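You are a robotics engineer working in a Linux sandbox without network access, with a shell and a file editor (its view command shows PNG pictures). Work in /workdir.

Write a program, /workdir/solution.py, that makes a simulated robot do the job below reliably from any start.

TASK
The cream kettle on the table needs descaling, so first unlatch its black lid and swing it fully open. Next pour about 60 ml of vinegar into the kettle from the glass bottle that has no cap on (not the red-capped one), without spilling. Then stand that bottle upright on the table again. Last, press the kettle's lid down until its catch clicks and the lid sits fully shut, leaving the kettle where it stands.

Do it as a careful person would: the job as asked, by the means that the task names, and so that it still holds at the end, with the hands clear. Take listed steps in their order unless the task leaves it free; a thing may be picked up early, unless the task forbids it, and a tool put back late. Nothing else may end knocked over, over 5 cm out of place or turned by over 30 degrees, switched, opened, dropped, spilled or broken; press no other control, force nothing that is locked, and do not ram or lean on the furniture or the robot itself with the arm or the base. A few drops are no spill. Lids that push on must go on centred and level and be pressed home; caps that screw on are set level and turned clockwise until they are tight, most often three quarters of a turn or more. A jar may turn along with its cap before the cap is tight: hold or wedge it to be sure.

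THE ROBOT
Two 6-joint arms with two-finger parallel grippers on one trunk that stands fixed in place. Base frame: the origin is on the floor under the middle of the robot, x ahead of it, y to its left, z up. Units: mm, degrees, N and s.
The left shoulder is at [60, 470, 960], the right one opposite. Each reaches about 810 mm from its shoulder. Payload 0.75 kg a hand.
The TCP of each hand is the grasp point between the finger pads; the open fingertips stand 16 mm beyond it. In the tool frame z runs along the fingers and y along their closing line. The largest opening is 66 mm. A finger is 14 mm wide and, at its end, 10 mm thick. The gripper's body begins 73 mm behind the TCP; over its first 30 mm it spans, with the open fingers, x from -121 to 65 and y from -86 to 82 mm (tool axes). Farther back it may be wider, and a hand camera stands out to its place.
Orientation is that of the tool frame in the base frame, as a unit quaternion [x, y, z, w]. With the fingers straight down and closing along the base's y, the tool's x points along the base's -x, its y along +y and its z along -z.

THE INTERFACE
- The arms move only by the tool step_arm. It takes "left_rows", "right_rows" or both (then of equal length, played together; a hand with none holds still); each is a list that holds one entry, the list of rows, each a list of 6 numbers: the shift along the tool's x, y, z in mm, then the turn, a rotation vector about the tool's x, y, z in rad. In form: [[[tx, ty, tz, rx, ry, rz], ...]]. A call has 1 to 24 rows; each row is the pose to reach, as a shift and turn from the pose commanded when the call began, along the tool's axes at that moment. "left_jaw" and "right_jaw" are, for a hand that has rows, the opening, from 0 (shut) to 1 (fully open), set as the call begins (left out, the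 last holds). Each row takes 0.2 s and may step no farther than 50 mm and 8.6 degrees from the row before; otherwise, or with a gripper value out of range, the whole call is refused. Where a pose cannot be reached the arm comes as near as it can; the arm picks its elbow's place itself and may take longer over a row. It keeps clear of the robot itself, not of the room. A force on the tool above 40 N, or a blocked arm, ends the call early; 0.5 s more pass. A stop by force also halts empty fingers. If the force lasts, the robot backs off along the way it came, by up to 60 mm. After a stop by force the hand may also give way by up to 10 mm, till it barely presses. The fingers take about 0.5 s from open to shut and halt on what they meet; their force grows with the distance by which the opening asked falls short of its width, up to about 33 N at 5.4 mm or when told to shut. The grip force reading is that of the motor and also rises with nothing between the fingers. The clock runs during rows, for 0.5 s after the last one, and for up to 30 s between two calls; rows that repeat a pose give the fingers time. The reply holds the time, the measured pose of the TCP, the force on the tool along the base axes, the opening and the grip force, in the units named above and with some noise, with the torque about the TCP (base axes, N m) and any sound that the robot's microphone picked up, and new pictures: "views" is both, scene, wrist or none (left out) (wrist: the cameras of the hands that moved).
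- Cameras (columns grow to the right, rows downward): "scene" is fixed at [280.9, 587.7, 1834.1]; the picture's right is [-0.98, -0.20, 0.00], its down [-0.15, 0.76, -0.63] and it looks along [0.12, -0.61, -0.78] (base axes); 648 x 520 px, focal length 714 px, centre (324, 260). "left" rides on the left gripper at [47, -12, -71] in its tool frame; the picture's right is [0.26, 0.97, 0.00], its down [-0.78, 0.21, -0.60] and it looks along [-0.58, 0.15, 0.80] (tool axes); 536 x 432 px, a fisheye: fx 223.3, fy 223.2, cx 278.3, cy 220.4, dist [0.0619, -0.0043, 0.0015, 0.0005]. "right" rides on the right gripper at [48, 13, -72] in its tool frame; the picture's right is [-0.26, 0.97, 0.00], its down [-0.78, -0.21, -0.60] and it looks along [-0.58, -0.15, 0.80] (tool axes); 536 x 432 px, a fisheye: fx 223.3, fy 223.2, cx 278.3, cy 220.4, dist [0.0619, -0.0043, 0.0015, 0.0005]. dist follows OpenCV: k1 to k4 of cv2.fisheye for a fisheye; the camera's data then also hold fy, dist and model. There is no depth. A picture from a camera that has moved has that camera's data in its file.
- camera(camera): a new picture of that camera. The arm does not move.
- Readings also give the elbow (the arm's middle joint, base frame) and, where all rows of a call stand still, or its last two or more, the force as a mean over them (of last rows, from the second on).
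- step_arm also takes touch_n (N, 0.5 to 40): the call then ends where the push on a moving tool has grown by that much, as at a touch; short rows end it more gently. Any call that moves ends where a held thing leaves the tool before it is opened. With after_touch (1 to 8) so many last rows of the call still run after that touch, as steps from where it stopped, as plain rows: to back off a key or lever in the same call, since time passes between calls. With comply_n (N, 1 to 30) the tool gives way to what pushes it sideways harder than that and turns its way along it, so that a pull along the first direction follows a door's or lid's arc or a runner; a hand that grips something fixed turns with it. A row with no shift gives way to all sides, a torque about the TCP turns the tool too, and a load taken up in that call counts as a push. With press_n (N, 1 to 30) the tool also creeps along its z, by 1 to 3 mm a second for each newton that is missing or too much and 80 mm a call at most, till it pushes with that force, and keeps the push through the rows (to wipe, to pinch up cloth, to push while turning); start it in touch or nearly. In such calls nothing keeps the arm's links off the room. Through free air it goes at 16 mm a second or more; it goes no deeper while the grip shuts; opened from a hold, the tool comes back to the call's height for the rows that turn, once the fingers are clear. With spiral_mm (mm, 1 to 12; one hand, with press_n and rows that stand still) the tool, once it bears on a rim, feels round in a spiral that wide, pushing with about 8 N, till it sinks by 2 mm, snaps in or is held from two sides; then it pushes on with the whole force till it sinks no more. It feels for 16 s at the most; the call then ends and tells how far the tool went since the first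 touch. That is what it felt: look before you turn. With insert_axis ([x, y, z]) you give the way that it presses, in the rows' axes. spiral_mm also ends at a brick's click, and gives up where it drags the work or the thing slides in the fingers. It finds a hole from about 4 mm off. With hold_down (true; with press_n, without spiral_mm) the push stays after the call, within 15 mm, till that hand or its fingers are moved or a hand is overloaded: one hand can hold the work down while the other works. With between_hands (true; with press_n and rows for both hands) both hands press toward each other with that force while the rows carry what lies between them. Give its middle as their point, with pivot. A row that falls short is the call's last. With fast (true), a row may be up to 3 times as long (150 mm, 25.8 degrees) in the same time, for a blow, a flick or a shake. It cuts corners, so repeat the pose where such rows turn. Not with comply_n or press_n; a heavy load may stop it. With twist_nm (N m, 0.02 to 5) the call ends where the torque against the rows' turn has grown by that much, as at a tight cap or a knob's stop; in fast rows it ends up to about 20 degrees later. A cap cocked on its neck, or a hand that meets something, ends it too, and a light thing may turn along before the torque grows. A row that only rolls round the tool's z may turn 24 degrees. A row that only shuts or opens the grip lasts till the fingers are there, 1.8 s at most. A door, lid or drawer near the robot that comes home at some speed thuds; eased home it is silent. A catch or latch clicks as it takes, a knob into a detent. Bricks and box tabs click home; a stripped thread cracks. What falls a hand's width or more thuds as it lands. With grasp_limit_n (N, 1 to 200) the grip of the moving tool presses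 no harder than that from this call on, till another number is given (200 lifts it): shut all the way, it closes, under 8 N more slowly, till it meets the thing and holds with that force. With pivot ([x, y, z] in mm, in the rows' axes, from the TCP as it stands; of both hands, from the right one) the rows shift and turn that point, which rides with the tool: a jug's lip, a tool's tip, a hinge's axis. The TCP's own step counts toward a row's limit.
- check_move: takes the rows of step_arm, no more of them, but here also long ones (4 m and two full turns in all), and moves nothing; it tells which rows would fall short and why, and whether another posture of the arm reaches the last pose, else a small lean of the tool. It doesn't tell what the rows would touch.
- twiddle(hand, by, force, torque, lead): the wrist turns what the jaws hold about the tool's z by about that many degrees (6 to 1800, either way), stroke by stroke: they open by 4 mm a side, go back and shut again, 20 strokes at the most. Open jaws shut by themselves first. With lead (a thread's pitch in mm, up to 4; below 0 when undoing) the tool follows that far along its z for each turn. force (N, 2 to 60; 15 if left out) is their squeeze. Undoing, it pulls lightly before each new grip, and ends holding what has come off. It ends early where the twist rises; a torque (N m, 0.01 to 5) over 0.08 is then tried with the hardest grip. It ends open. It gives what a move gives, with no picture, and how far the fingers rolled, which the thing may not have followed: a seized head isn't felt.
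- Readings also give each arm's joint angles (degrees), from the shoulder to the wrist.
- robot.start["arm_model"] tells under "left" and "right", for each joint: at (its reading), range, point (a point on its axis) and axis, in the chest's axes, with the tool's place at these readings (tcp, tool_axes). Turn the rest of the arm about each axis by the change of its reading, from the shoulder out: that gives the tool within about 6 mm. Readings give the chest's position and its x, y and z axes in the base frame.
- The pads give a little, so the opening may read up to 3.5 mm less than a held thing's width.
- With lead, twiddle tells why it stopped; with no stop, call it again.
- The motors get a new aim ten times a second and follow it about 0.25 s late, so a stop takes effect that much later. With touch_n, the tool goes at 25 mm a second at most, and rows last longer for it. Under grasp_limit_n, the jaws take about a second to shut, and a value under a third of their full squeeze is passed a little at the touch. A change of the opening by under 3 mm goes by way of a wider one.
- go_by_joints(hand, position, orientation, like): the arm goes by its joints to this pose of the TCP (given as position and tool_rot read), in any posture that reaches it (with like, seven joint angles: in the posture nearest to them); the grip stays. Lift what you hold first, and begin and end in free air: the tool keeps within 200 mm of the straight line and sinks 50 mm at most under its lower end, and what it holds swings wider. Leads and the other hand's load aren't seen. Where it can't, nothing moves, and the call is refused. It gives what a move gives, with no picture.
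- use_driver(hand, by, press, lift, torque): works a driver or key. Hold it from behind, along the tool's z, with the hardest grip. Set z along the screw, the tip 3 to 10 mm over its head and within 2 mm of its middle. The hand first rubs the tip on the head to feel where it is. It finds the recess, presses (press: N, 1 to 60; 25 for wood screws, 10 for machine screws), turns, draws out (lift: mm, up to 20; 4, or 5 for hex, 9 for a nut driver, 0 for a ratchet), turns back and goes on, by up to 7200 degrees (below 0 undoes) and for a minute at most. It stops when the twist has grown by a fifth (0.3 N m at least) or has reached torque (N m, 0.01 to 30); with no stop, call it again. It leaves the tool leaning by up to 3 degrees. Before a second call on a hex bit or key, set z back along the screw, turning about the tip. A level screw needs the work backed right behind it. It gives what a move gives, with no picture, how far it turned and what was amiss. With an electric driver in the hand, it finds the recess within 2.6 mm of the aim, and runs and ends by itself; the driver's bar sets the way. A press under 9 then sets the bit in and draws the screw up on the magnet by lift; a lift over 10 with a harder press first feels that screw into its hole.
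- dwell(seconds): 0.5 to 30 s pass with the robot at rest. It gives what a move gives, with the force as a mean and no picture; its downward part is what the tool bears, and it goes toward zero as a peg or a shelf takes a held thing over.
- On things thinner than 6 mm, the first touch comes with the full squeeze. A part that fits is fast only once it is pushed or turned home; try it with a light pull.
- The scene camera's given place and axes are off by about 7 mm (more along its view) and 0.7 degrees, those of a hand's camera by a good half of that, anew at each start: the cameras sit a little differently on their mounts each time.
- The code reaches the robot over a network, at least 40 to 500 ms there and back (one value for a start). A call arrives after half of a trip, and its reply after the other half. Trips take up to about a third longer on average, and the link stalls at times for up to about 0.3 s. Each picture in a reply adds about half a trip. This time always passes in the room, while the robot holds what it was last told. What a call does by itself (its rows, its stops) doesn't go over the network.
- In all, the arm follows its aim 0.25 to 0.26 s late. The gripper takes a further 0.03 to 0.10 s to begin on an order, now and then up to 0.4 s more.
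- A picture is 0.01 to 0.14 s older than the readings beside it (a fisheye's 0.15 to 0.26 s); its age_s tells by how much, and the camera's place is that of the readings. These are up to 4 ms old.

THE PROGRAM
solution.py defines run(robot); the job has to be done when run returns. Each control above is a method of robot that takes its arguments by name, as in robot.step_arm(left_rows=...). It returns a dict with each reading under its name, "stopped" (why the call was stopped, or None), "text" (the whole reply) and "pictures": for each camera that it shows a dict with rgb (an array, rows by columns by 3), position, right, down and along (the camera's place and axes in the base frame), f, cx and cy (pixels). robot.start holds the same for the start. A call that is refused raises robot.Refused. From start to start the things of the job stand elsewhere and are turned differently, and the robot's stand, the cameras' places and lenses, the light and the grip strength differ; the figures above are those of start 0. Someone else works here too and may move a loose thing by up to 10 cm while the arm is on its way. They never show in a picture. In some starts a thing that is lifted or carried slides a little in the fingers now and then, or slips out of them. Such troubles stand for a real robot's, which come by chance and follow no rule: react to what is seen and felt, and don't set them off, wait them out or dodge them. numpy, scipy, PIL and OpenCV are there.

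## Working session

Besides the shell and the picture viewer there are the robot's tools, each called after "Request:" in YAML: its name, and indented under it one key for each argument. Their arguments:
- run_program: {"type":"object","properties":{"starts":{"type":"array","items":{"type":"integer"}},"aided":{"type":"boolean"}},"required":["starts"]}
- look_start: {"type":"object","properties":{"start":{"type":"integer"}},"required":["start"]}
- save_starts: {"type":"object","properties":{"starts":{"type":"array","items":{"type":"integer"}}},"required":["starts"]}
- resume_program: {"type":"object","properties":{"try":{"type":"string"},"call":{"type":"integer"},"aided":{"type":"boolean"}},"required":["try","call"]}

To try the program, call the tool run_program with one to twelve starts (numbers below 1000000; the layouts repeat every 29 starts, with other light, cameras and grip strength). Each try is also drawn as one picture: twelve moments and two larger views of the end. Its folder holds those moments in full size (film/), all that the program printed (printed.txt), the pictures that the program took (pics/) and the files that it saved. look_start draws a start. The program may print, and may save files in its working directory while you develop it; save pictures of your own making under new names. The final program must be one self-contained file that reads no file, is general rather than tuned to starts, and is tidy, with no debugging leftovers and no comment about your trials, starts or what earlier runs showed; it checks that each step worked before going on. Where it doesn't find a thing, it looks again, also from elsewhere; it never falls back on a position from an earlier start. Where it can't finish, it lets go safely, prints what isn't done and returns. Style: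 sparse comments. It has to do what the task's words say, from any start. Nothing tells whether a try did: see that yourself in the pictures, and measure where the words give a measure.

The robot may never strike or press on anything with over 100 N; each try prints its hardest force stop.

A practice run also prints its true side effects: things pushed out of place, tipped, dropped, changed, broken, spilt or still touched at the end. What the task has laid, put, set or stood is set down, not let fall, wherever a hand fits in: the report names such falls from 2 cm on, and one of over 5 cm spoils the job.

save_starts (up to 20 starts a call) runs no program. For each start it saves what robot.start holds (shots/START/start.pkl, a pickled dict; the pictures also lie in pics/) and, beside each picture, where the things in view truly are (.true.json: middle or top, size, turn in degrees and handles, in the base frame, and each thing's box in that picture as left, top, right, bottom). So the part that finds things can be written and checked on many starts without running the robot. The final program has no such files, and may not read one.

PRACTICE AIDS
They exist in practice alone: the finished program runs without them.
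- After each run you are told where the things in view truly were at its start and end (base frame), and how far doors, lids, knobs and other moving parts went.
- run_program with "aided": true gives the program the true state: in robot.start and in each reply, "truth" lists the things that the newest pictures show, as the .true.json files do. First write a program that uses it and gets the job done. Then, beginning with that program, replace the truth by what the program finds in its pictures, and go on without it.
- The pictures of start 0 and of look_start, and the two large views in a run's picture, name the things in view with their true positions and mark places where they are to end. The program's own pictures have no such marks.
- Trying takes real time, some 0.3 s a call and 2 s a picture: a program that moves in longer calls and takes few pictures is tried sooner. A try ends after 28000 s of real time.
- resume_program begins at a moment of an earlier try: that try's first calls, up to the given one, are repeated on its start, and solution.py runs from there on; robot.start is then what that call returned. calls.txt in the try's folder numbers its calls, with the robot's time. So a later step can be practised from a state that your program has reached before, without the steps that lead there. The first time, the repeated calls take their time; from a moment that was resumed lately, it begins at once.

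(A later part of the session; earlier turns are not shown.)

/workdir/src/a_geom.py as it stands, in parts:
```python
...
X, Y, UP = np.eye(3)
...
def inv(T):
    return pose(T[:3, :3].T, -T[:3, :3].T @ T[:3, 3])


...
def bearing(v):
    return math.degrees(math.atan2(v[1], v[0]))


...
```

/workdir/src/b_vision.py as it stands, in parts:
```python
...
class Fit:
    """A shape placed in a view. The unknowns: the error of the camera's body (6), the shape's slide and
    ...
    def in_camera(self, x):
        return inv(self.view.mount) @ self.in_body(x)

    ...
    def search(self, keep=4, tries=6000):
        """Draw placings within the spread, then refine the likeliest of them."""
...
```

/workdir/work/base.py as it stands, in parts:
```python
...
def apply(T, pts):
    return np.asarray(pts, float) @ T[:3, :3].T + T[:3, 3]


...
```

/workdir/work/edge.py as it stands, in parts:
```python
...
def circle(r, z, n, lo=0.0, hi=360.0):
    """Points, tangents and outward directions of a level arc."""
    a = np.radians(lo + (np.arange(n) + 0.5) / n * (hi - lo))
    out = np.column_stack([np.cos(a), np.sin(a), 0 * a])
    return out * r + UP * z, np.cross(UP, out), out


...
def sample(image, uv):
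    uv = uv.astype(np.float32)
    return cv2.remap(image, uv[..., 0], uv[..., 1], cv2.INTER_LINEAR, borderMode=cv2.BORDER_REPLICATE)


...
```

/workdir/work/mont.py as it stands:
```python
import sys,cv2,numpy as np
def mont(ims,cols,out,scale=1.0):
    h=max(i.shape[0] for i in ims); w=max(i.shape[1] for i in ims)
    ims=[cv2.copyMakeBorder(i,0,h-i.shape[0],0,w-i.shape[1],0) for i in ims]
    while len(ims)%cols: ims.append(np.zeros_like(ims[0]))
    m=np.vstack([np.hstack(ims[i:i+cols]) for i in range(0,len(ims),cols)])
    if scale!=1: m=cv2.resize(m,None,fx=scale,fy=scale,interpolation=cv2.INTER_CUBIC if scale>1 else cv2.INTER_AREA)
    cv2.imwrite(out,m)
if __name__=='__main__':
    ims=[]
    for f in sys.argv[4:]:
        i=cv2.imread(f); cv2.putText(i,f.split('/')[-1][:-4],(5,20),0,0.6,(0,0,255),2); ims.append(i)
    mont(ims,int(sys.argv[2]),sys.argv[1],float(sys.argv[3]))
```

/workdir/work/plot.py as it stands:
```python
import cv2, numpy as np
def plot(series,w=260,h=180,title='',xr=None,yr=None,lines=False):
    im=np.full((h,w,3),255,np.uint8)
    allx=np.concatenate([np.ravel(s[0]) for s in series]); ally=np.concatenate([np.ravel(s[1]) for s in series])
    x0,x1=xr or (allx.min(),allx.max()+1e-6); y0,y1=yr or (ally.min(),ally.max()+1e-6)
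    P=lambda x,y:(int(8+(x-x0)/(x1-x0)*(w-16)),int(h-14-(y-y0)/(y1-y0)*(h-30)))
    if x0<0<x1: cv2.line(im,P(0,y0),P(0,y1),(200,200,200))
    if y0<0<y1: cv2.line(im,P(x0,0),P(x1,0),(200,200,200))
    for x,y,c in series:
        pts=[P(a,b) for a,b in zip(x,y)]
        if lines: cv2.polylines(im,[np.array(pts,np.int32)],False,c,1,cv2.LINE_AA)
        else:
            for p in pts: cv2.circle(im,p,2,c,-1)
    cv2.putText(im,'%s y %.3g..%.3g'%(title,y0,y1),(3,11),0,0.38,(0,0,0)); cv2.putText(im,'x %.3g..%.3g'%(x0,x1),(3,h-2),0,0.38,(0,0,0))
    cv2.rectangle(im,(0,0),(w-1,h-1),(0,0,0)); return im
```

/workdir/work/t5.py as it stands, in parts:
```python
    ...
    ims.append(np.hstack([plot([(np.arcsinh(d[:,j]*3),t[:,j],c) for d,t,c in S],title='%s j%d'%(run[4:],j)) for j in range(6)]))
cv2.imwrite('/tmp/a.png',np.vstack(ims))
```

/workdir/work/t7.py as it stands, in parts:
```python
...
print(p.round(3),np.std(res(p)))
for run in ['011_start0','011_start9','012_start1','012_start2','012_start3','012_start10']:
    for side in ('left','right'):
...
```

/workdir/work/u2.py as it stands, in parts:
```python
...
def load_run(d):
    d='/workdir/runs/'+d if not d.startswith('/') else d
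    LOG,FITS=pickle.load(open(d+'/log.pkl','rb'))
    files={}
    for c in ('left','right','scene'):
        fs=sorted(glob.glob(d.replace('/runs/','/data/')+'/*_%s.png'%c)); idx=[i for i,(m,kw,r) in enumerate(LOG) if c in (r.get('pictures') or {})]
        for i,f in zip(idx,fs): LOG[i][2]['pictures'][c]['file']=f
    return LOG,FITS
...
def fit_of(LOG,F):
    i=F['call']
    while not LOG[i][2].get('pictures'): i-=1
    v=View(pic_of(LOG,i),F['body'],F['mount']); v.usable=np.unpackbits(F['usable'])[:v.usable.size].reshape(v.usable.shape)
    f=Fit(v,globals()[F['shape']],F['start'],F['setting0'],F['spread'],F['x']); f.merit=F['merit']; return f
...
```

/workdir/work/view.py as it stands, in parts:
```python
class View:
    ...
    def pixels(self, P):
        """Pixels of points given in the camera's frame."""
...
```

Request:
resume_program:
  try: "012_start10"
  call: 66
  aided: true

```text
start 10: the program ran to its end; ended at 308 s after 48 calls; force stops 0; side effects: vinegar is still touched; picture: runs/014_start10/film.png
truly, at the start (base frame, mm): kettle lid middle [359.0, 25.0, 1019.0], turned to -0.0 degrees (shut 0.0, open 82.0); vinegar bottle middle [434.0, -323.0, 911.0], turned -67.0 degrees; kettle middle [373.0, 1.0, 918.0], turned -58.0 degrees; lid middle [350.0, -350.0, 828.0], turned -90.0 degrees
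truly, at the end (base frame, mm): kettle lid middle [391.0, -15.0, 1076.0], turned to 82.0 degrees (shut 0.0, open 82.0); vinegar bottle middle [262.0, 140.0, 1239.0], turned -31.0 degrees; kettle middle [378.0, 3.0, 918.0], turned -56.0 degrees; aluminium pot middle [708.0, 297.0, 876.0], turned 92.0 degrees; steel strainer middle [637.0, 155.0, 851.0], turned -173.0 degrees; small bowl middle [686.0, 155.0, 845.0], turned 92.0 degrees
truly, parts that move: kettle lid turns from 0 (shut) to 82 (open) degrees: -0 at the start, -0 to 82 on the way, 82 at the end; kettle switch turns from 0 (shut) to 14 (open) degrees: -0 at the start, -0 to -0 on the way, 0 at the end
[0. 0. 0. 0. 0. 0.] F [ 0.7 19.8 -1.9] open 57.2
RESULT up 0.1 ok [ -2.3 -27.1  -9.4] [ 0.7 19.8 -1.9] 20.0 [  84.3   29.4   49.   109.8  -48.9 -103.3]
#38 274s run right 12 at [ 277.3  160.4 1157.3] err [-0.3 -1.3  6.3] [-0.   -0.41 -0.35  0.29 -0.03 -0.03] trim [0. 0. 0. 0. 0. 0.] F [ -2.1 -28.9 -10.9] open 57.2
#39 277s run right 10 at [ 281.9  166.1 1126.5] err [-0.6  0.3 10. ] [-0.02 -0.28 -1.14  0.59  0.17 -0.36] trim [0. 0. 0. 0. 0. 0.] F [ 0.2 -6.1 -1.7] open 57.2
#40 281s run right 16 at [ 264.   145.3 1231.6] err [-0.4  1.   1. ] [-0.04  0.08 -0.31  0.36  0.31 -0.24] trim [0. 0. 0. 0. 0. 0.] F [ 1.6 30.5  5.3] open 57.2
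RESULT up 0.25 ok [ 0.2 -6.1 -1.7] [ 1.6 30.5  5.3] 31.0 [  84.2   29.3   48.7  109.9  -48.6 -103.5]
#41 285s run right 12 at [ 276.5  161.3 1158. ] err [-1.1 -0.4  7. ] [ 0.02 -0.43 -0.38  0.34  0.27 -0.15] trim [0. 0. 0. 0. 0. 0.] F [ -2.5 -23.4  -8.8] open 57.2
#42 288s run right 10 at [ 281.2  166.8 1124.9] err [-1.3  1.   8.4] [ 0.05 -0.09 -1.28  0.68  0.09 -0.47] trim [0. 0. 0. 0. 0. 0.] F [ -1.7 -17.2  -4.9] open 57.2
#43 290s run right 9 at [ 262.8  146.2 1229.5] err [-1.6  1.9 -1.1] [ 0.08  0.16 -0.16  0.37  0.3  -0.09] trim [0. 0. 0. 0. 0. 0.] F [ 2.1 31.8  5.3] open 57.2
RESULT up 0.5 ok [ -1.7 -17.2  -4.9] [ 2.1 31.8  5.3] 32.0 [  84.3   29.4   48.9  109.9  -48.6 -103.4]
#44 294s run right 12 at [ 276.7  161.2 1156.9] err [-0.9 -0.5  5.9] [-0.   -0.44 -0.23  0.37  0.27 -0.2 ] trim [0. 0. 0. 0. 0. 0.] F [ -2.5 -27.7 -10.8] open 57.2
#45 297s run right 10 at [ 282.   167.2 1124.8] err [-0.5  1.4  8.3] [-0.04  0.01 -1.4   0.65  0.23 -0.6 ] trim [0. 0. 0. 0. 0. 0.] F [ 0.4 -0.1  0.1] open 57.2
#46 299s run right 6 at [ 264.3  144.5 1229. ] err [-0.1  0.2 -1.6] [-0.03 -0.06  0.24  0.24  0.12  0.16] trim [0. 0. 0. 0. 0. 0.] F [ 2.2 29.9  4.4] open 57.2
RESULT up 1.0 ok [ 0.4 -0.1  0.1] [ 2.2 29.9  4.4] 30.0 [  84.2   29.2   49.3  109.8  -48.8 -103.1]
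#47 302s run right 12 at [ 276.7  161.  1158.5] err [-0.9 -0.7  7.5] [-0.02 -0.58 -0.19  0.32  0.41 -0.05] trim [0. 0. 0. 0. 0. 0.] F [-0.9 -9.6 -4.4] open 57.2
#48 305s run right 11 at [ 282.   166.3 1123.3] err [-0.5  0.5  6.8] [-0.01 -0.16 -0.83  0.4   0.16 -0.28] trim [0. 0. 0. 0. 0. 0.] F [ -1.8 -13.5  -4.7] open 57.2
#49 307s run right 5 at [ 265.   144.7 1231.4] err [0.6 0.4 0.8] [-0.03  0.35 -0.85  0.56 -0.33 -0.48] trim [0. 0. 0. 0. 0. 0.] F [ 1.9 31.4  5.6] open 57.2
RESULT up 1.6 ok [ -1.8 -13.5  -4.7] [ 1.9 31.4  5.6] 32.0 [  84.2   29.6   48.2  110.1  -49.3 -103.8]
```

```bash
cd /workdir; grep RESULT runs/014_start10/printed.txt; grep -n "run right\|STOPPED" runs/012_start10/printed.txt | tail -12 | cut -c1-260;  grep -n "run right\|STOPPED" runs/012_start1/printed.txt | sed -n '14,22p' | cut -c1-260
```

```text
RESULT small 0.1 ok [ -1.9 -30.3 -10.8] [ 2.9 32.3  0. ] 32.0 [ 84.1  38.4  50.4 108.3 -54.4 -99. ]
RESULT small 0.25 ok [-1.2 -0.5  0.1] [ 2.7 33.5  0.5] 34.0 [ 84.1  38.9  49.6 108.7 -54.8 -99.5]
RESULT small 0.5 ok [ -2.  -29.4 -10.4] [ 2.8 33.2 -0.3] 33.0 [ 84.2  38.6  50.1 108.4 -54.6 -99.2]
RESULT small 1.0 ok [-1.2 -4.4 -1.8] [ 3.  33.8 -0.2] 34.0 [ 84.1  38.8  49.9 108.5 -54.6 -99.2]
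RESULT small 1.6 ok [ -2.1 -27.2  -9.8] [ 2.6 33.8  0.2] 34.0 [ 84.2  38.6  50.4 108.1 -54.3 -98.5]
RESULT in 0.1 ok [ -2.  -28.9  -7.5] [ 2.3 27.3  0.3] 27.0 [  84.2   29.1   61.   109.7  -60.8 -103.1]
RESULT in 0.25 ok [ -2.5 -28.1  -9.2] [ 3.3 27.6  0. ] 28.0 [  84.2   29.3   60.6  109.8  -60.7 -103.4]
RESULT in 0.5 ok [ -2.4 -19.9  -7. ] [ 4.3 26.8  0.7] 27.0 [  84.1   29.1   61.   109.9  -60.5 -103.1]
RESULT in 1.0 ok [ -2.6 -30.1 -10.8] [ 3.6 28.3  0.2] 29.0 [  84.2   29.9   59.5  110.4  -61.1 -104. ]
RESULT in 1.6 ok [ -2.3 -29.5 -10.3] [ 2.9 27.6  0.3] 28.0 [  84.2   29.4   60.8  110.1  -60.4 -103.3]
RESULT up 0.1 ok [ -2.3 -27.1  -9.4] [ 0.7 19.8 -1.9] 20.0 [  84.3   29.4   49.   109.8  -48.9 -103.3]
RESULT up 0.25 ok [ 0.2 -6.1 -1.7] [ 1.6 30.5  5.3] 31.0 [  84.2   29.3   48.7  109.9  -48.6 -103.5]
RESULT up 0.5 ok [ -1.7 -17.2  -4.9] [ 2.1 31.8  5.3] 32.0 [  84.3   29.4   48.9  109.9  -48.6 -103.4]
RESULT up 1.0 ok [ 0.4 -0.1  0.1] [ 2.2 29.9  4.4] 30.0 [  84.2   29.2   49.3  109.8  -48.8 -103.1]
RESULT up 1.6 ok [ -1.8 -13.5  -4.7] [ 1.9 31.4  5.6] 32.0 [  84.2   29.6   48.2  110.1  -49.3 -103.8]
50:#49 113s run right 1 at [ 436.  -319.1  904.3] err [ 0.1 -0.2 -2.9] [ 0.03  0.39 -0.13  0.24  0.19 -0.15] trim [-0.1 -0.1 -0.1 -0.3 -0.3  0.6] F [-2.7  0.4 -9.9] open 65.8
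51:#50 114s run right 1 at [ 436.5 -318.8  905.4] err [ 0.6  0.1 -1.8] [-0.    0.49 -0.18  0.04 -0.24  0.01] trim [-0.1 -0.3  0.  -0.3 -0.2  0.6] F [  3.    1.9 -10. ] open 65.8
52:#51 115s run right 1 at [ 437.2 -318.1  907.9] err [1.3 0.8 0.7] [-0.3   0.06 -0.12 -0.75 -0.07  0.17] trim [ 0.  -0.3  0.1  0.1 -0.2  0.5] F [  4.6   6.4 -12.1] open 65.8
54:#53 117s run right 1 at [ 438.2 -320.2  902.4] err [-0.3 -1.1  0.5] [-0.13 -0.03  0.19 -0.17 -0.3   0.16] trim [ 0.1 -0.3 -0.   0.1 -0.   0.4] F [ -4.3  -0.6 -11.9] open 65.8
56:#56 123s run right 9 at [ 437.6 -321.6  972.5] err [-0.9 -2.  -0.7] [-0.24 -0.23  0.35 -0.21  0.14  0.41] trim [ 0.2 -0.8 -0.2  0.3 -0.4  0.2] F [ -1.4   1.8 -16.7] open 57.5
58:#57 132s run right 17 at [ 397.6 -145.8 1120.9] err [-3.4 -0.4  2.9] [ 0.29 -0.92  0.11 -1.13 -0.61  0.64] trim [ 0.1 -0.3 -0.3  0.8 -0.1 -0.1] F [-11.8  -4.4  -4.9] open 56.7
69:#67 170s run right 23 at [ 282.3  165.7 1116.7] err [-3.9 -1.3 -5.4] [ 0.35 -0.46  1.33  0.29 -0.28  0.34] trim [-0.1 -0.1 -0.9  0.7  0.1 -0.3] F [ -1.5 -25.6  -8.6] open 56.7
73:#69 174s STOPPED stopped in row 3 (right hand): the force on the tool passed its limit at 40 N (the readings are from after the stop); the commanded pose is now the measured one clock: 174.5
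89:#74 199s run right 5 at [ 286.4  165.9 1134.3] err [ 0.2 -1.1 12.2] [-0.09 -0.42 -1.4   0.93 -0.09 -0.62] trim [-0.1  0.1 -0.2  0.2  0.1  0. ] F [ -3.6 -30.7 -11.6] open 56.7
90:#75 200s STOPPED stopped in row 3 (right hand): the force on the tool passed its limit at 40 N (the readings are from after the stop); the commanded pose is now the measured one clock: 200.8
106:#80 225s run right 4 at [ 287.6  165.7 1128.1] err [ 1.4 -1.3  6. ] [-0.14 -0.23 -0.63  0.36 -0.14 -0.  ] trim [-0.   0.2  0.1  0.   0.2  0. ] F [ -1.6 -29.4 -10.4] open 56.7
107:#81 227s STOPPED stopped in row 3 (right hand): the force on the tool passed its limit at 40 N (the readings are from after the stop); the commanded pose is now the measured one clock: 227.0
77:#75 173s run right 5 at [ 249.   207.5 1144.3] err [-1.2  2.3 -7. ] [ 0.11  0.56  0.05  0.37 -0.09 -0.8 ] trim [-0.3 -1.  -0.6  1.  -0.4 -0.2] F [ 9.1 35.3  4.7] open 57.5
81:#77 177s run right 6 at [ 265.1  203.5 1154.6] err [-0.3  0.5  1.3] [ 0.1   0.06 -0.22 -0.59 -0.09  0.14] trim [-0.3 -1.1 -0.4  1.3 -0.3 -0.3] F [10.1 30.7  3.5] open 57.5
82:#78 179s run right 3 at [ 266.1  202.8 1154.4] err [ 0.8 -0.2  1.2] [-0.1  -0.03 -0.06  0.4  -0.06 -0.76] trim [-0.3 -1.  -0.4  1.1 -0.3  0.1] F [ 8.6 20.1 -1.3] open 57.5
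86:#80 182s run right 1 at [ 271.4  200.  1150. ] err [ 2.7  0.4 -3.3] [-0.24  0.33 -0.07  0.46  0.   -0.18] trim [-0.1 -1.2 -0.4  0.9 -0.3  0.2] F [14.3 30.2  2. ] open 57.5
87:#81 185s run right 13 at [ 267.5  199.2 1153. ] err [-1.1 -0.5 -0.2] [ 0.16 -0.17  0.13 -1.31  0.14  1.17] trim [-0.2 -1.1 -0.4  1.5 -0.4 -0.4] F [ 6.4 12.3 -5.7] open 57.5
89:#85 193s run right 5 at [ 269.3  198.  1158.4] err [ 0.5 -1.6  5. ] [-0.21 -0.4   0.03  1.44  0.01 -1.22] trim [-0.1 -0.9 -0.5  0.8 -0.4  0.2] F [-1.7 -4.7 -9. ] open 57.5
90:#86 197s run right 15 at [ 235.8  208.9 1179.5] err [ 0.1 -1.4  3.6] [-0.1  -0.41 -0.01  0.96 -0.07 -0.15] trim [-0.1 -0.7 -0.5  0.3 -0.3  0.3] F [ -1.3 -26.2  -7.6] open 57.5
91:#87 199s STOPPED stopped in row 4 (right hand): the force on the tool passed its limit at 40 N (the readings are from after the stop); the commanded pose is now the measured one clock: 199.1
107:#93 225s run right 4 at [ 234.2  207.7 1179.1] err [-0.3 -2.4 18. ] [ 0.11 -0.58 -1.44  0.12  0.59  0.86] trim [-0.1 -0.4  0.3  0.3 -0.6 -0.1] F [ 2.8 30.1 -2.4] open 57.4
```

```bash
cd /workdir/work; cat > g1.py <<'E'
from u2 import *
ims=[]
for run in ['012_start1','012_start2','012_start3','012_start10']:
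    LOG,FITS=load_run(run)
    for F in FITS:
        if F['tag']=='gauge':
            f=fit_of(LOG,F); v=f.view
            uv=v.pixels(apply(f.in_camera(f.x),np.vstack([circle(36,-8,12)[0],circle(36,135,12)[0]])))
            c=(uv.min(0)+uv.max(0))/2; d=v.pixels(apply(f.in_camera(f.x),[[0,0,130],[0,0,0]])); d=d[0]-d[1]
            M=cv2.getRotationMatrix2D(tuple(c),math.degrees(math.atan2(d[0],-d[1])),2.6); M[:,2]+=np.array([130,220])-c
            im=cv2.warpAffine(v.rgb[:,:,::-1].astype(np.uint8),M,(260,440),flags=cv2.INTER_CUBIC)
            cv2.putText(im,'%s %.1f %.2f'%(run[4:],f.setting,F['merit']),(4,16),0,0.5,(0,0,255),1,cv2.LINE_AA); ims.append(im)
ims+=[ims[0]*0]*(-len(ims)%6)
cv2.imwrite('/tmp/a.png',np.vstack([np.hstack(ims[i:i+6]) for i in range(0,len(ims),6)])); print(len(ims))
E
python3 g1.py
```

```text
12
```

View /tmp/a.png

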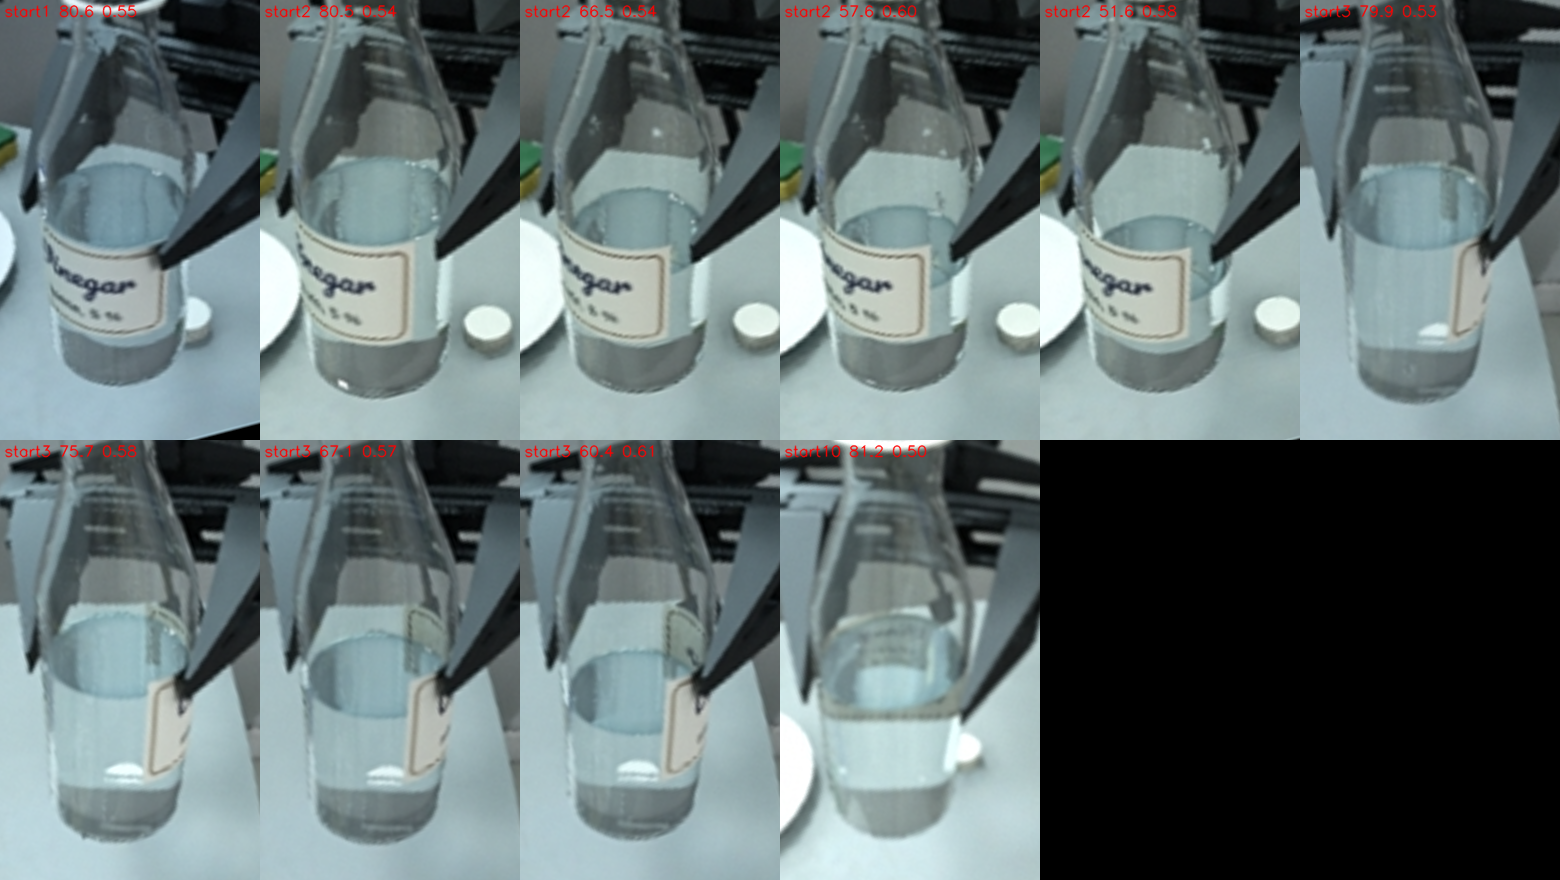

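```bash
cd /workdir/work; cat > g2.py <<'E'
from u2 import *
ims=[]
for run in ['012_start1','012_start2','012_start3','012_start10']:
    LOG,FITS=load_run(run)
    for F in FITS:
        if F['tag']=='gauge':
            f=fit_of(LOG,F); v=f.view
            uv=v.pixels(apply(f.in_camera(f.x),np.vstack([circle(36,-8,12)[0],circle(36,135,12)[0]])))
            c=(uv.min(0)+uv.max(0))/2; d=v.pixels(apply(f.in_camera(f.x),[[0,0,130],[0,0,0]])); d=d[0]-d[1]
            M=cv2.getRotationMatrix2D(tuple(c),math.degrees(math.atan2(d[0],-d[1])),2.6); M[:,2]+=np.array([130,220])-c
            s=cv2.GaussianBlur(v.rgb,(0,0),0.8)+12
            ch=np.log((s[...,2]+s[...,1])/2/s[...,0]); ch-=np.median(ch[v.usable>0])
            im=cv2.warpAffine(np.clip(128+ch*700,0,255).astype(np.uint8),M,(260,440),flags=cv2.INTER_CUBIC); im=cv2.cvtColor(im,8)
            cv2.putText(im,'%s %.1f %.2f'%(run[4:],f.setting,F['merit']),(4,16),0,0.5,(0,0,255),1,cv2.LINE_AA); ims.append(im)
ims+=[ims[0]*0]*(-len(ims)%6)
cv2.imwrite('/tmp/a.png',np.vstack([np.hstack(ims[i:i+6]) for i in range(0,len(ims),6)])); print(len(ims))
E
python3 g2.py
```

```text
12
```

View /tmp/a.png

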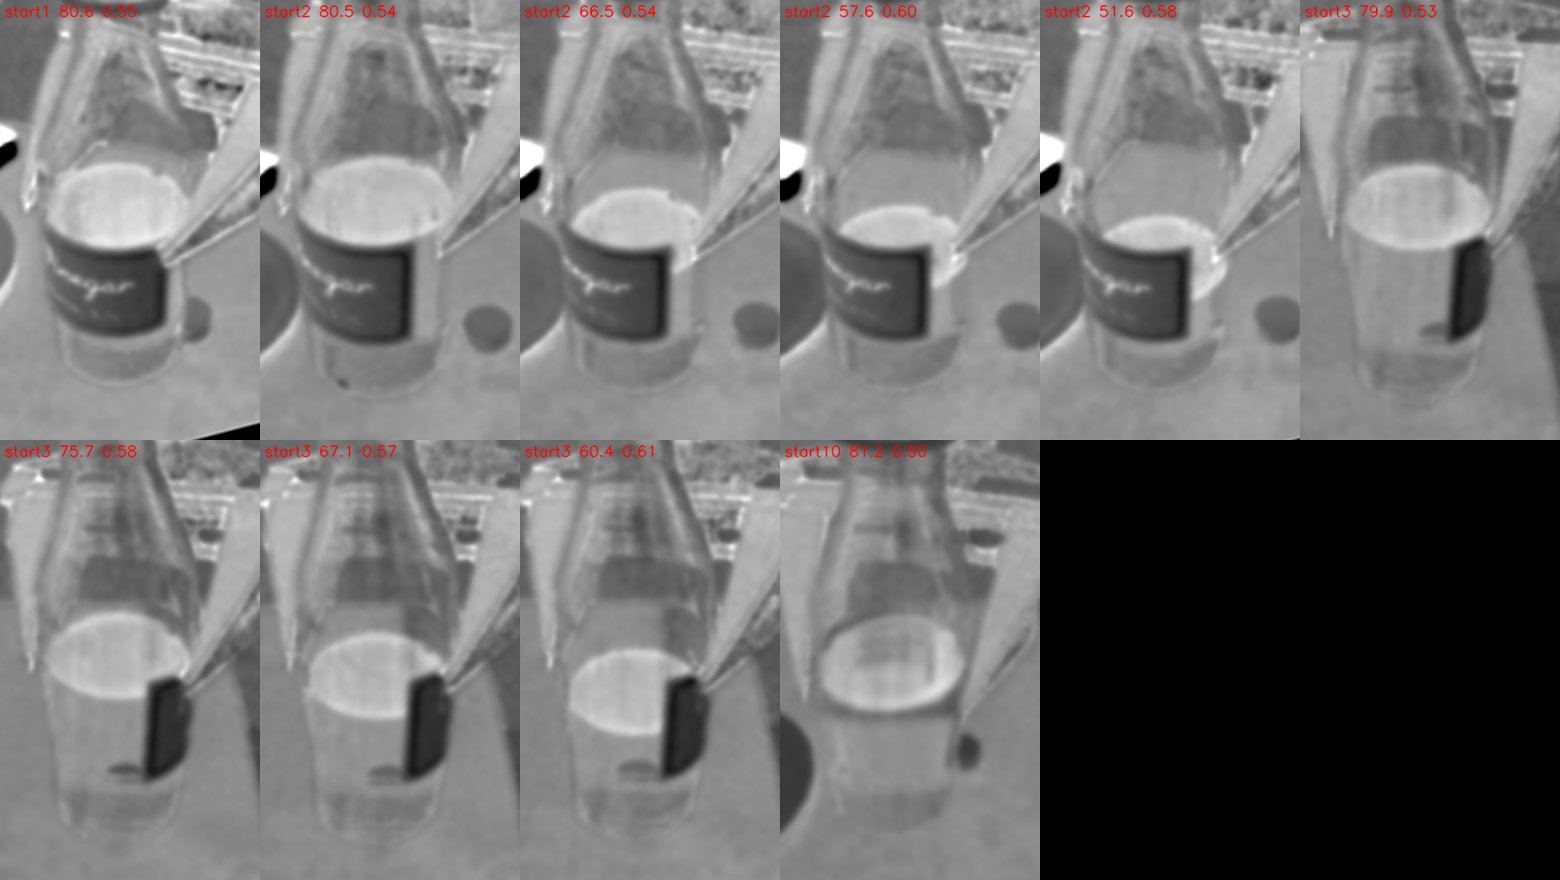

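```bash
cd /workdir/work; cat > g3.py <<'E'
from u2 import *
from plot import plot
def vinegar_level(fit):
    view, T = fit.view, fit.in_camera(fit.x)
    rgb = cv2.GaussianBlur(view.rgb, (0, 0), 0.8) + 12
    far, levels = bearing(inv(T)[:3, 3]) + 180, np.arange(25, 100, 0.5)
    arcs = circle(26.9, 0, 15, far - 45, far + 45)[0] + levels[:, None, None] * UP
    blue = sample(np.log(rgb[..., 1:].mean(2) / rgb[..., 0]), view.pixels(apply(T, arcs)))
    top = np.percentile(blue, 95); raw=blue.mean(1)
    blue = np.clip(blue, top - 0.09, top).mean(1)
    step = blue[:-10] - blue[10:]
    w = np.maximum(step - 0.6 * step.max(), 0) * (np.abs(np.arange(len(step)) - step.argmax()) < 8)
    return w @ levels[5:-5] / w.sum(), step.max(), levels[5:-5], step, raw[5:-5]-top
ims=[]
for run in ['012_start1','012_start2','012_start3','012_start10']:
    LOG,FITS=load_run(run)
    for F in FITS:
        if F['tag'] in ('gauge','extra'):
            f=fit_of(LOG,F); L,c,lv,st,raw=vinegar_level(f)
            g=Fit(f.view,Bottle,f.start,-1,np.r_[f.spread[:9],0]).search(); L2,c2=vinegar_level(g)[:2]
            print(run,F['tag'],'joint %.1f scan %.1f (%.3f) | nodisc merit %.2f scan %.1f'%(f.setting,L,c,g.merit,L2),g.x[:5].round(1),f.x[:5].round(1))
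            ims.append(plot([(lv,st,(0,0,255)),(lv,raw,(255,0,0))],lines=True,title=run[4:]+F['tag'],yr=(-0.2,0.1)))
ims+=[ims[0]*0]*(-len(ims)%6)
cv2.imwrite('/tmp/a.png',np.vstack([np.hstack(ims[i:i+6]) for i in range(0,len(ims),6)])); print(len(ims))
E
python3 g3.py; cd ..; grep -h "slid\|FIT load\|AIM tilt\|POURING" runs/012_start1/printed.txt runs/012_start2/printed.txt runs/012_start3/printed.txt runs/012_start10/printed.txt | cut -c1-170
```

```text
012_start1 gauge joint 80.6 scan 80.5 (0.067) | nodisc merit 0.61 scan 80.6 [-11.8   3.2  15.    0.5  -0.2] [-10.8   5.6  15.8  -0.7   0.5]
012_start1 extra joint 78.6 scan 81.1 (0.082) | nodisc merit 0.66 scan 81.4 [-8.1  6.6  5.9  2.2 -0.1] [-8.1  5.2  5.6  3.  -0.1]
012_start2 gauge joint 80.5 scan 81.1 (0.080) | nodisc merit 0.60 scan 81.1 [ 4.6 -0.5 -7.   1.6 -0.3] [ 4.5 -0.6 -7.1  1.3 -0.4]
012_start2 extra joint 81.7 scan 82.7 (0.066) | nodisc merit 0.60 scan 82.8 [ 2.4  0.5 -3.3  2.  -1.5] [ 2.7  0.1 -3.6  2.1 -1.4]
012_start2 gauge joint 66.5 scan 66.8 (0.059) | nodisc merit 0.58 scan 66.6 [ 5.5  0.4 -3.   1.1 -1.5] [ 7.5 -4.7 -4.7  4.3 -0.2]
012_start2 extra joint 65.5 scan 66.3 (0.069) | nodisc merit 0.60 scan 66.7 [ 5.3  0.9 -0.8  2.1 -2.1] [ 8.4 -3.  -3.   4.5 -0.2]
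012_start2 gauge joint 57.6 scan 57.5 (0.062) | nodisc merit 0.63 scan 57.3 [ 6.9 -4.2 -3.8  4.3 -0.2] [ 5.7 -0.5 -2.7  1.5 -0.9]
012_start2 extra joint 57.6 scan 57.7 (0.065) | nodisc merit 0.60 scan 57.6 [ 3.8  1.1  0.7  1.5 -2.4] [ 4.3  0.5  0.4  1.8 -2.3]
012_start2 gauge joint 51.6 scan 52.0 (0.066) | nodisc merit 0.63 scan 52.0 [ 6.1 -0.2 -3.4  1.1 -0.9] [ 6.3  0.4 -3.2  1.1 -1.2]
012_start2 extra joint 51.4 scan 51.5 (0.067) | nodisc merit 0.60 scan 51.8 [ 4.5  0.6 -1.4  1.5 -2.2] [ 7.5 -3.1 -3.   3.9 -0.3]
012_start3 gauge joint 79.9 scan 81.2 (0.075) | nodisc merit 0.65 scan 81.8 [ -0.4 -10.5  -6.9   2.4  -0.3] [ 3.8 -8.5 -6.1  0.6  2.7]
012_start3 extra joint 63.7 scan 83.2 (0.073) | nodisc merit 0.64 scan 83.2 [  2.4  -8.1 -10.9   3.2   1.5] [  2.2  -8.8 -11.    3.4   1.2]
012_start3 gauge joint 75.7 scan 77.6 (0.072) | nodisc merit 0.62 scan 78.4 [  1.6 -10.4  -3.3   2.4  -0.6] [ 4.  -8.6 -3.6  1.   1.6]
012_start3 extra joint 62.5 scan 78.9 (0.084) | nodisc merit 0.63 scan 78.8 [ 4.5 -7.6 -4.8  2.9  1.1] [ 4.7 -7.4 -4.7  2.5  1.3]
012_start3 gauge joint 67.1 scan 68.0 (0.067) | nodisc merit 0.63 scan 68.1 [ 5.2 -8.4 -3.   0.6  1.8] [ 4.3 -9.  -3.4  0.9  1.4]
012_start3 extra joint 61.9 scan 69.9 (0.084) | nodisc merit 0.63 scan 69.9 [ 4.3 -7.9 -4.4  2.2  1. ] [ 4.5 -7.7 -4.4  1.9  1.1]
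012_start3 gauge joint 60.4 scan 60.2 (0.065) | nodisc merit 0.63 scan 60.1 [ 5.7 -8.2 -2.8  0.5  2.2] [  3.3 -10.1  -2.7   1.9  -0.3]
012_start3 extra joint 61.2 scan 60.8 (0.037) | nodisc merit 0.61 scan 60.6 [ 4.1 -8.8 -5.   2.7  0.7] [ 4.7 -8.3 -4.9  1.9  1. ]
012_start10 gauge joint 81.2 scan 56.2 (0.024) | nodisc merit 0.60 scan 56.3 [-12.3  -3.5  -7.3   4.   -2.5] [-13.3  -3.8  -8.1   4.   -3. ]
012_start10 extra joint 87.4 scan 59.5 (0.039) | nodisc merit 0.52 scan 59.2 [  6.1  13.8 -18.5   3.5  -0.6] [  7.6  15.1 -18.    2.6   0.3]
24
#63 135s FIT load Bottle merit 0.50 share 0.53 support 36 x [-0.2  0.   0.5  0.   0.2  0.   0.  -0.  -0.   0. ] setting 82.0 lid 81.9 [372.0, 133.0, 918.0] -109.0 0 [410.
#63 135s slid 0.5114803221981059 0.21088108795443675
#72 166s AIM tilt 0.7990739375060812 true (1, 184.0, 0.7, [242.0, 201.0, 1159.0])
#76 173s AIM tilt 55.11762659041518 true (54, 166.0, 54.5, [256.0, 201.0, 1138.0])
#79 179s AIM tilt 77.08076479362859 true (76, 113.0, 76.5, [271.0, 197.0, 1146.0])
#82 185s POURING 83.5 true (82, 94.0, 82.5, [272.0, 194.0, 1145.0]) read tilt 83.31171463186719
#100 237s POURING 83.5 true (77, 103.0, 77.5, [272.0, 193.0, 1148.0]) read tilt 82.92098912503398
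#117 287s POURING 83.5 true (75, 103.0, 75.5, [270.0, 193.0, 1149.0]) read tilt 83.62654694582702
#58 115s FIT load Bottle merit 0.43 share 0.47 support 31 x [-1.5 -0.3  0.8 -0.   0.1 -0.2 -0.   0.  -0.   0. ] setting 82.0 lid 82.0 [373.0, 152.0, 918.0] 56.0 0 [395.0,
#58 115s slid 1.7085870043964582 0.20896299429987417
#65 136s AIM tilt 1.128314479445989 true (1, 184.0, 0.7, [365.0, -24.0, 1097.0])
#69 143s AIM tilt 55.251396730977916 true (56, 153.0, 56.5, [371.0, 13.0, 1084.0])
#72 149s AIM tilt 75.7962904353219 true (78, 98.0, 78.5, [371.0, 19.0, 1078.0])
#75 155s POURING 83.5 true (86, 73.0, 86.5, [370.0, 18.0, 1078.0]) read tilt 83.70717055975986
#82 176s FIT load Bottle merit 0.43 share 0.47 support 31 x [-2.6 -0.5  0.6 -0.1  0.3  0.  -0.   0.  -0.   0. ] setting 80.5 lid 81.9 [373.0, 152.0, 918.0] 56.0 0 [399.0,
#82 176s slid 2.757782642526959 0.3015362193553796
#95 206s POURING 85.0 true (87, 70.0, 87.5, [370.0, 17.0, 1078.0]) read tilt 85.01094776387045
#102 226s FIT load Bottle merit 0.44 share 0.47 support 32 x [ 1.5 -0.7  0.2 -0.1 -0.6  0.2 -0.   0.  -0.   0. ] setting 66.5 lid 81.9 [373.0, 152.0, 918.0] 56.0 0 [399.0
#102 226s slid 1.6728985322667296 0.6589326527988172
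#115 256s POURING 86.3 true (88, 67.0, 88.5, [370.0, 18.0, 1078.0]) read tilt 86.13875648118022
#122 277s FIT load Bottle merit 0.46 share 0.50 support 34 x [ 1.6 -0.6 -0.  -0.1 -0.7  0.1 -0.   0.  -0.   0. ] setting 57.6 lid 81.9 [373.0, 152.0, 918.0] 56.0 0 [399.0
#122 277s slid 1.7397006442973113 0.7268197615667064
#128 291s FIT load Bottle merit 0.43 share 0.47 support 32 x [-2.  -0.1 -0.2  0.   0.7 -0.  -0.   0.  -0.   0. ] setting 51.6 lid 81.9 [373.0, 152.0, 918.0] 56.0 0 [274.0
#128 291s slid 2.0387948513633596 0.73655316532919
#61 121s FIT load Bottle merit 0.38 share 0.41 support 27 x [-1.2 -0.1  0.1  0.   0.2 -0.3 -0.   0.  -0.   0. ] setting 82.0 lid 82.0 [389.0, 182.0, 918.0] 119.0 0 [391.0
#61 121s slid 1.1779529666835438 0.34293194621981693
#69 145s AIM tilt 2.7898301165402 true (2, 186.0, 2.2, [278.0, 80.0, 1091.0])
#73 152s AIM tilt 52.987257249530394 true (53, 157.0, 53.5, [298.0, 101.0, 1068.0])
#76 157s AIM tilt 76.56036356629912 true (77, 99.0, 77.5, [305.0, 100.0, 1061.0])
#79 164s POURING 83.5 true (84, 77.0, 84.5, [304.0, 102.0, 1061.0]) read tilt 83.6854297177068
#96 214s POURING 83.5 true (84, 78.0, 84.5, [304.0, 101.0, 1062.0]) read tilt 83.24118233232875
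#104 238s FIT load Bottle merit 0.37 share 0.41 support 27 x [-2.   0.   0.1  0.1 -0.  -0.5 -0.  -0.  -0.   0. ] setting 79.9 lid 81.9 [389.0, 182.0, 918.0] 119.0 0 [397.
#104 238s slid 2.0253509316844416 0.5012711480296199
#118 272s POURING 85.0 true (86, 72.0, 86.5, [305.0, 102.0, 1062.0]) read tilt 85.05712764855251
#126 296s FIT load Bottle merit 0.39 share 0.42 support 27 x [-1.1 -0.1 -0.   0.1 -0.3 -0.4 -0.   0.  -0.   0. ] setting 75.7 lid 81.9 [389.0, 182.0, 918.0] 119.0 0 [396.
#126 296s slid 1.1095393301887468 0.5495660224820336
#140 330s POURING 86.3 true (87, 69.0, 87.5, [304.0, 102.0, 1062.0]) read tilt 86.16130392317416
#148 354s FIT load Bottle merit 0.39 share 0.42 support 28 x [-1.9 -0.  -0.1  0.1 -0.2 -0.4 -0.  -0.  -0.   0. ] setting 67.1 lid 81.9 [389.0, 182.0, 918.0] 119.0 0 [398.
#148 354s slid 1.8765664158455928 0.4729693722250557
#154 372s FIT load Bottle merit 0.41 share 0.45 support 29 x [-0.7  0.1 -0.4  0.  -0.  -0.   0.  -0.   0.   0. ] setting 60.4 lid 81.9 [389.0, 182.0, 918.0] 119.0 0 [476.
#154 372s slid 0.8102405268779427 0.044707174263166255
#59 138s FIT load Bottle merit 0.40 share 0.45 support 29 x [ 0.3 -0.6  3.5 -0.2  3.4  0.8 -0.  -0.   0.   0. ] setting 82.0 lid 82.0 [379.0, 2.0, 918.0] -56.0 0 [398.0, 
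#59 138s slid 3.3323931904769735 3.528057162398664
#68 170s AIM tilt 4.607299529071076 true (4, 189.0, 4.5, [279.0, 163.0, 1124.0])
```

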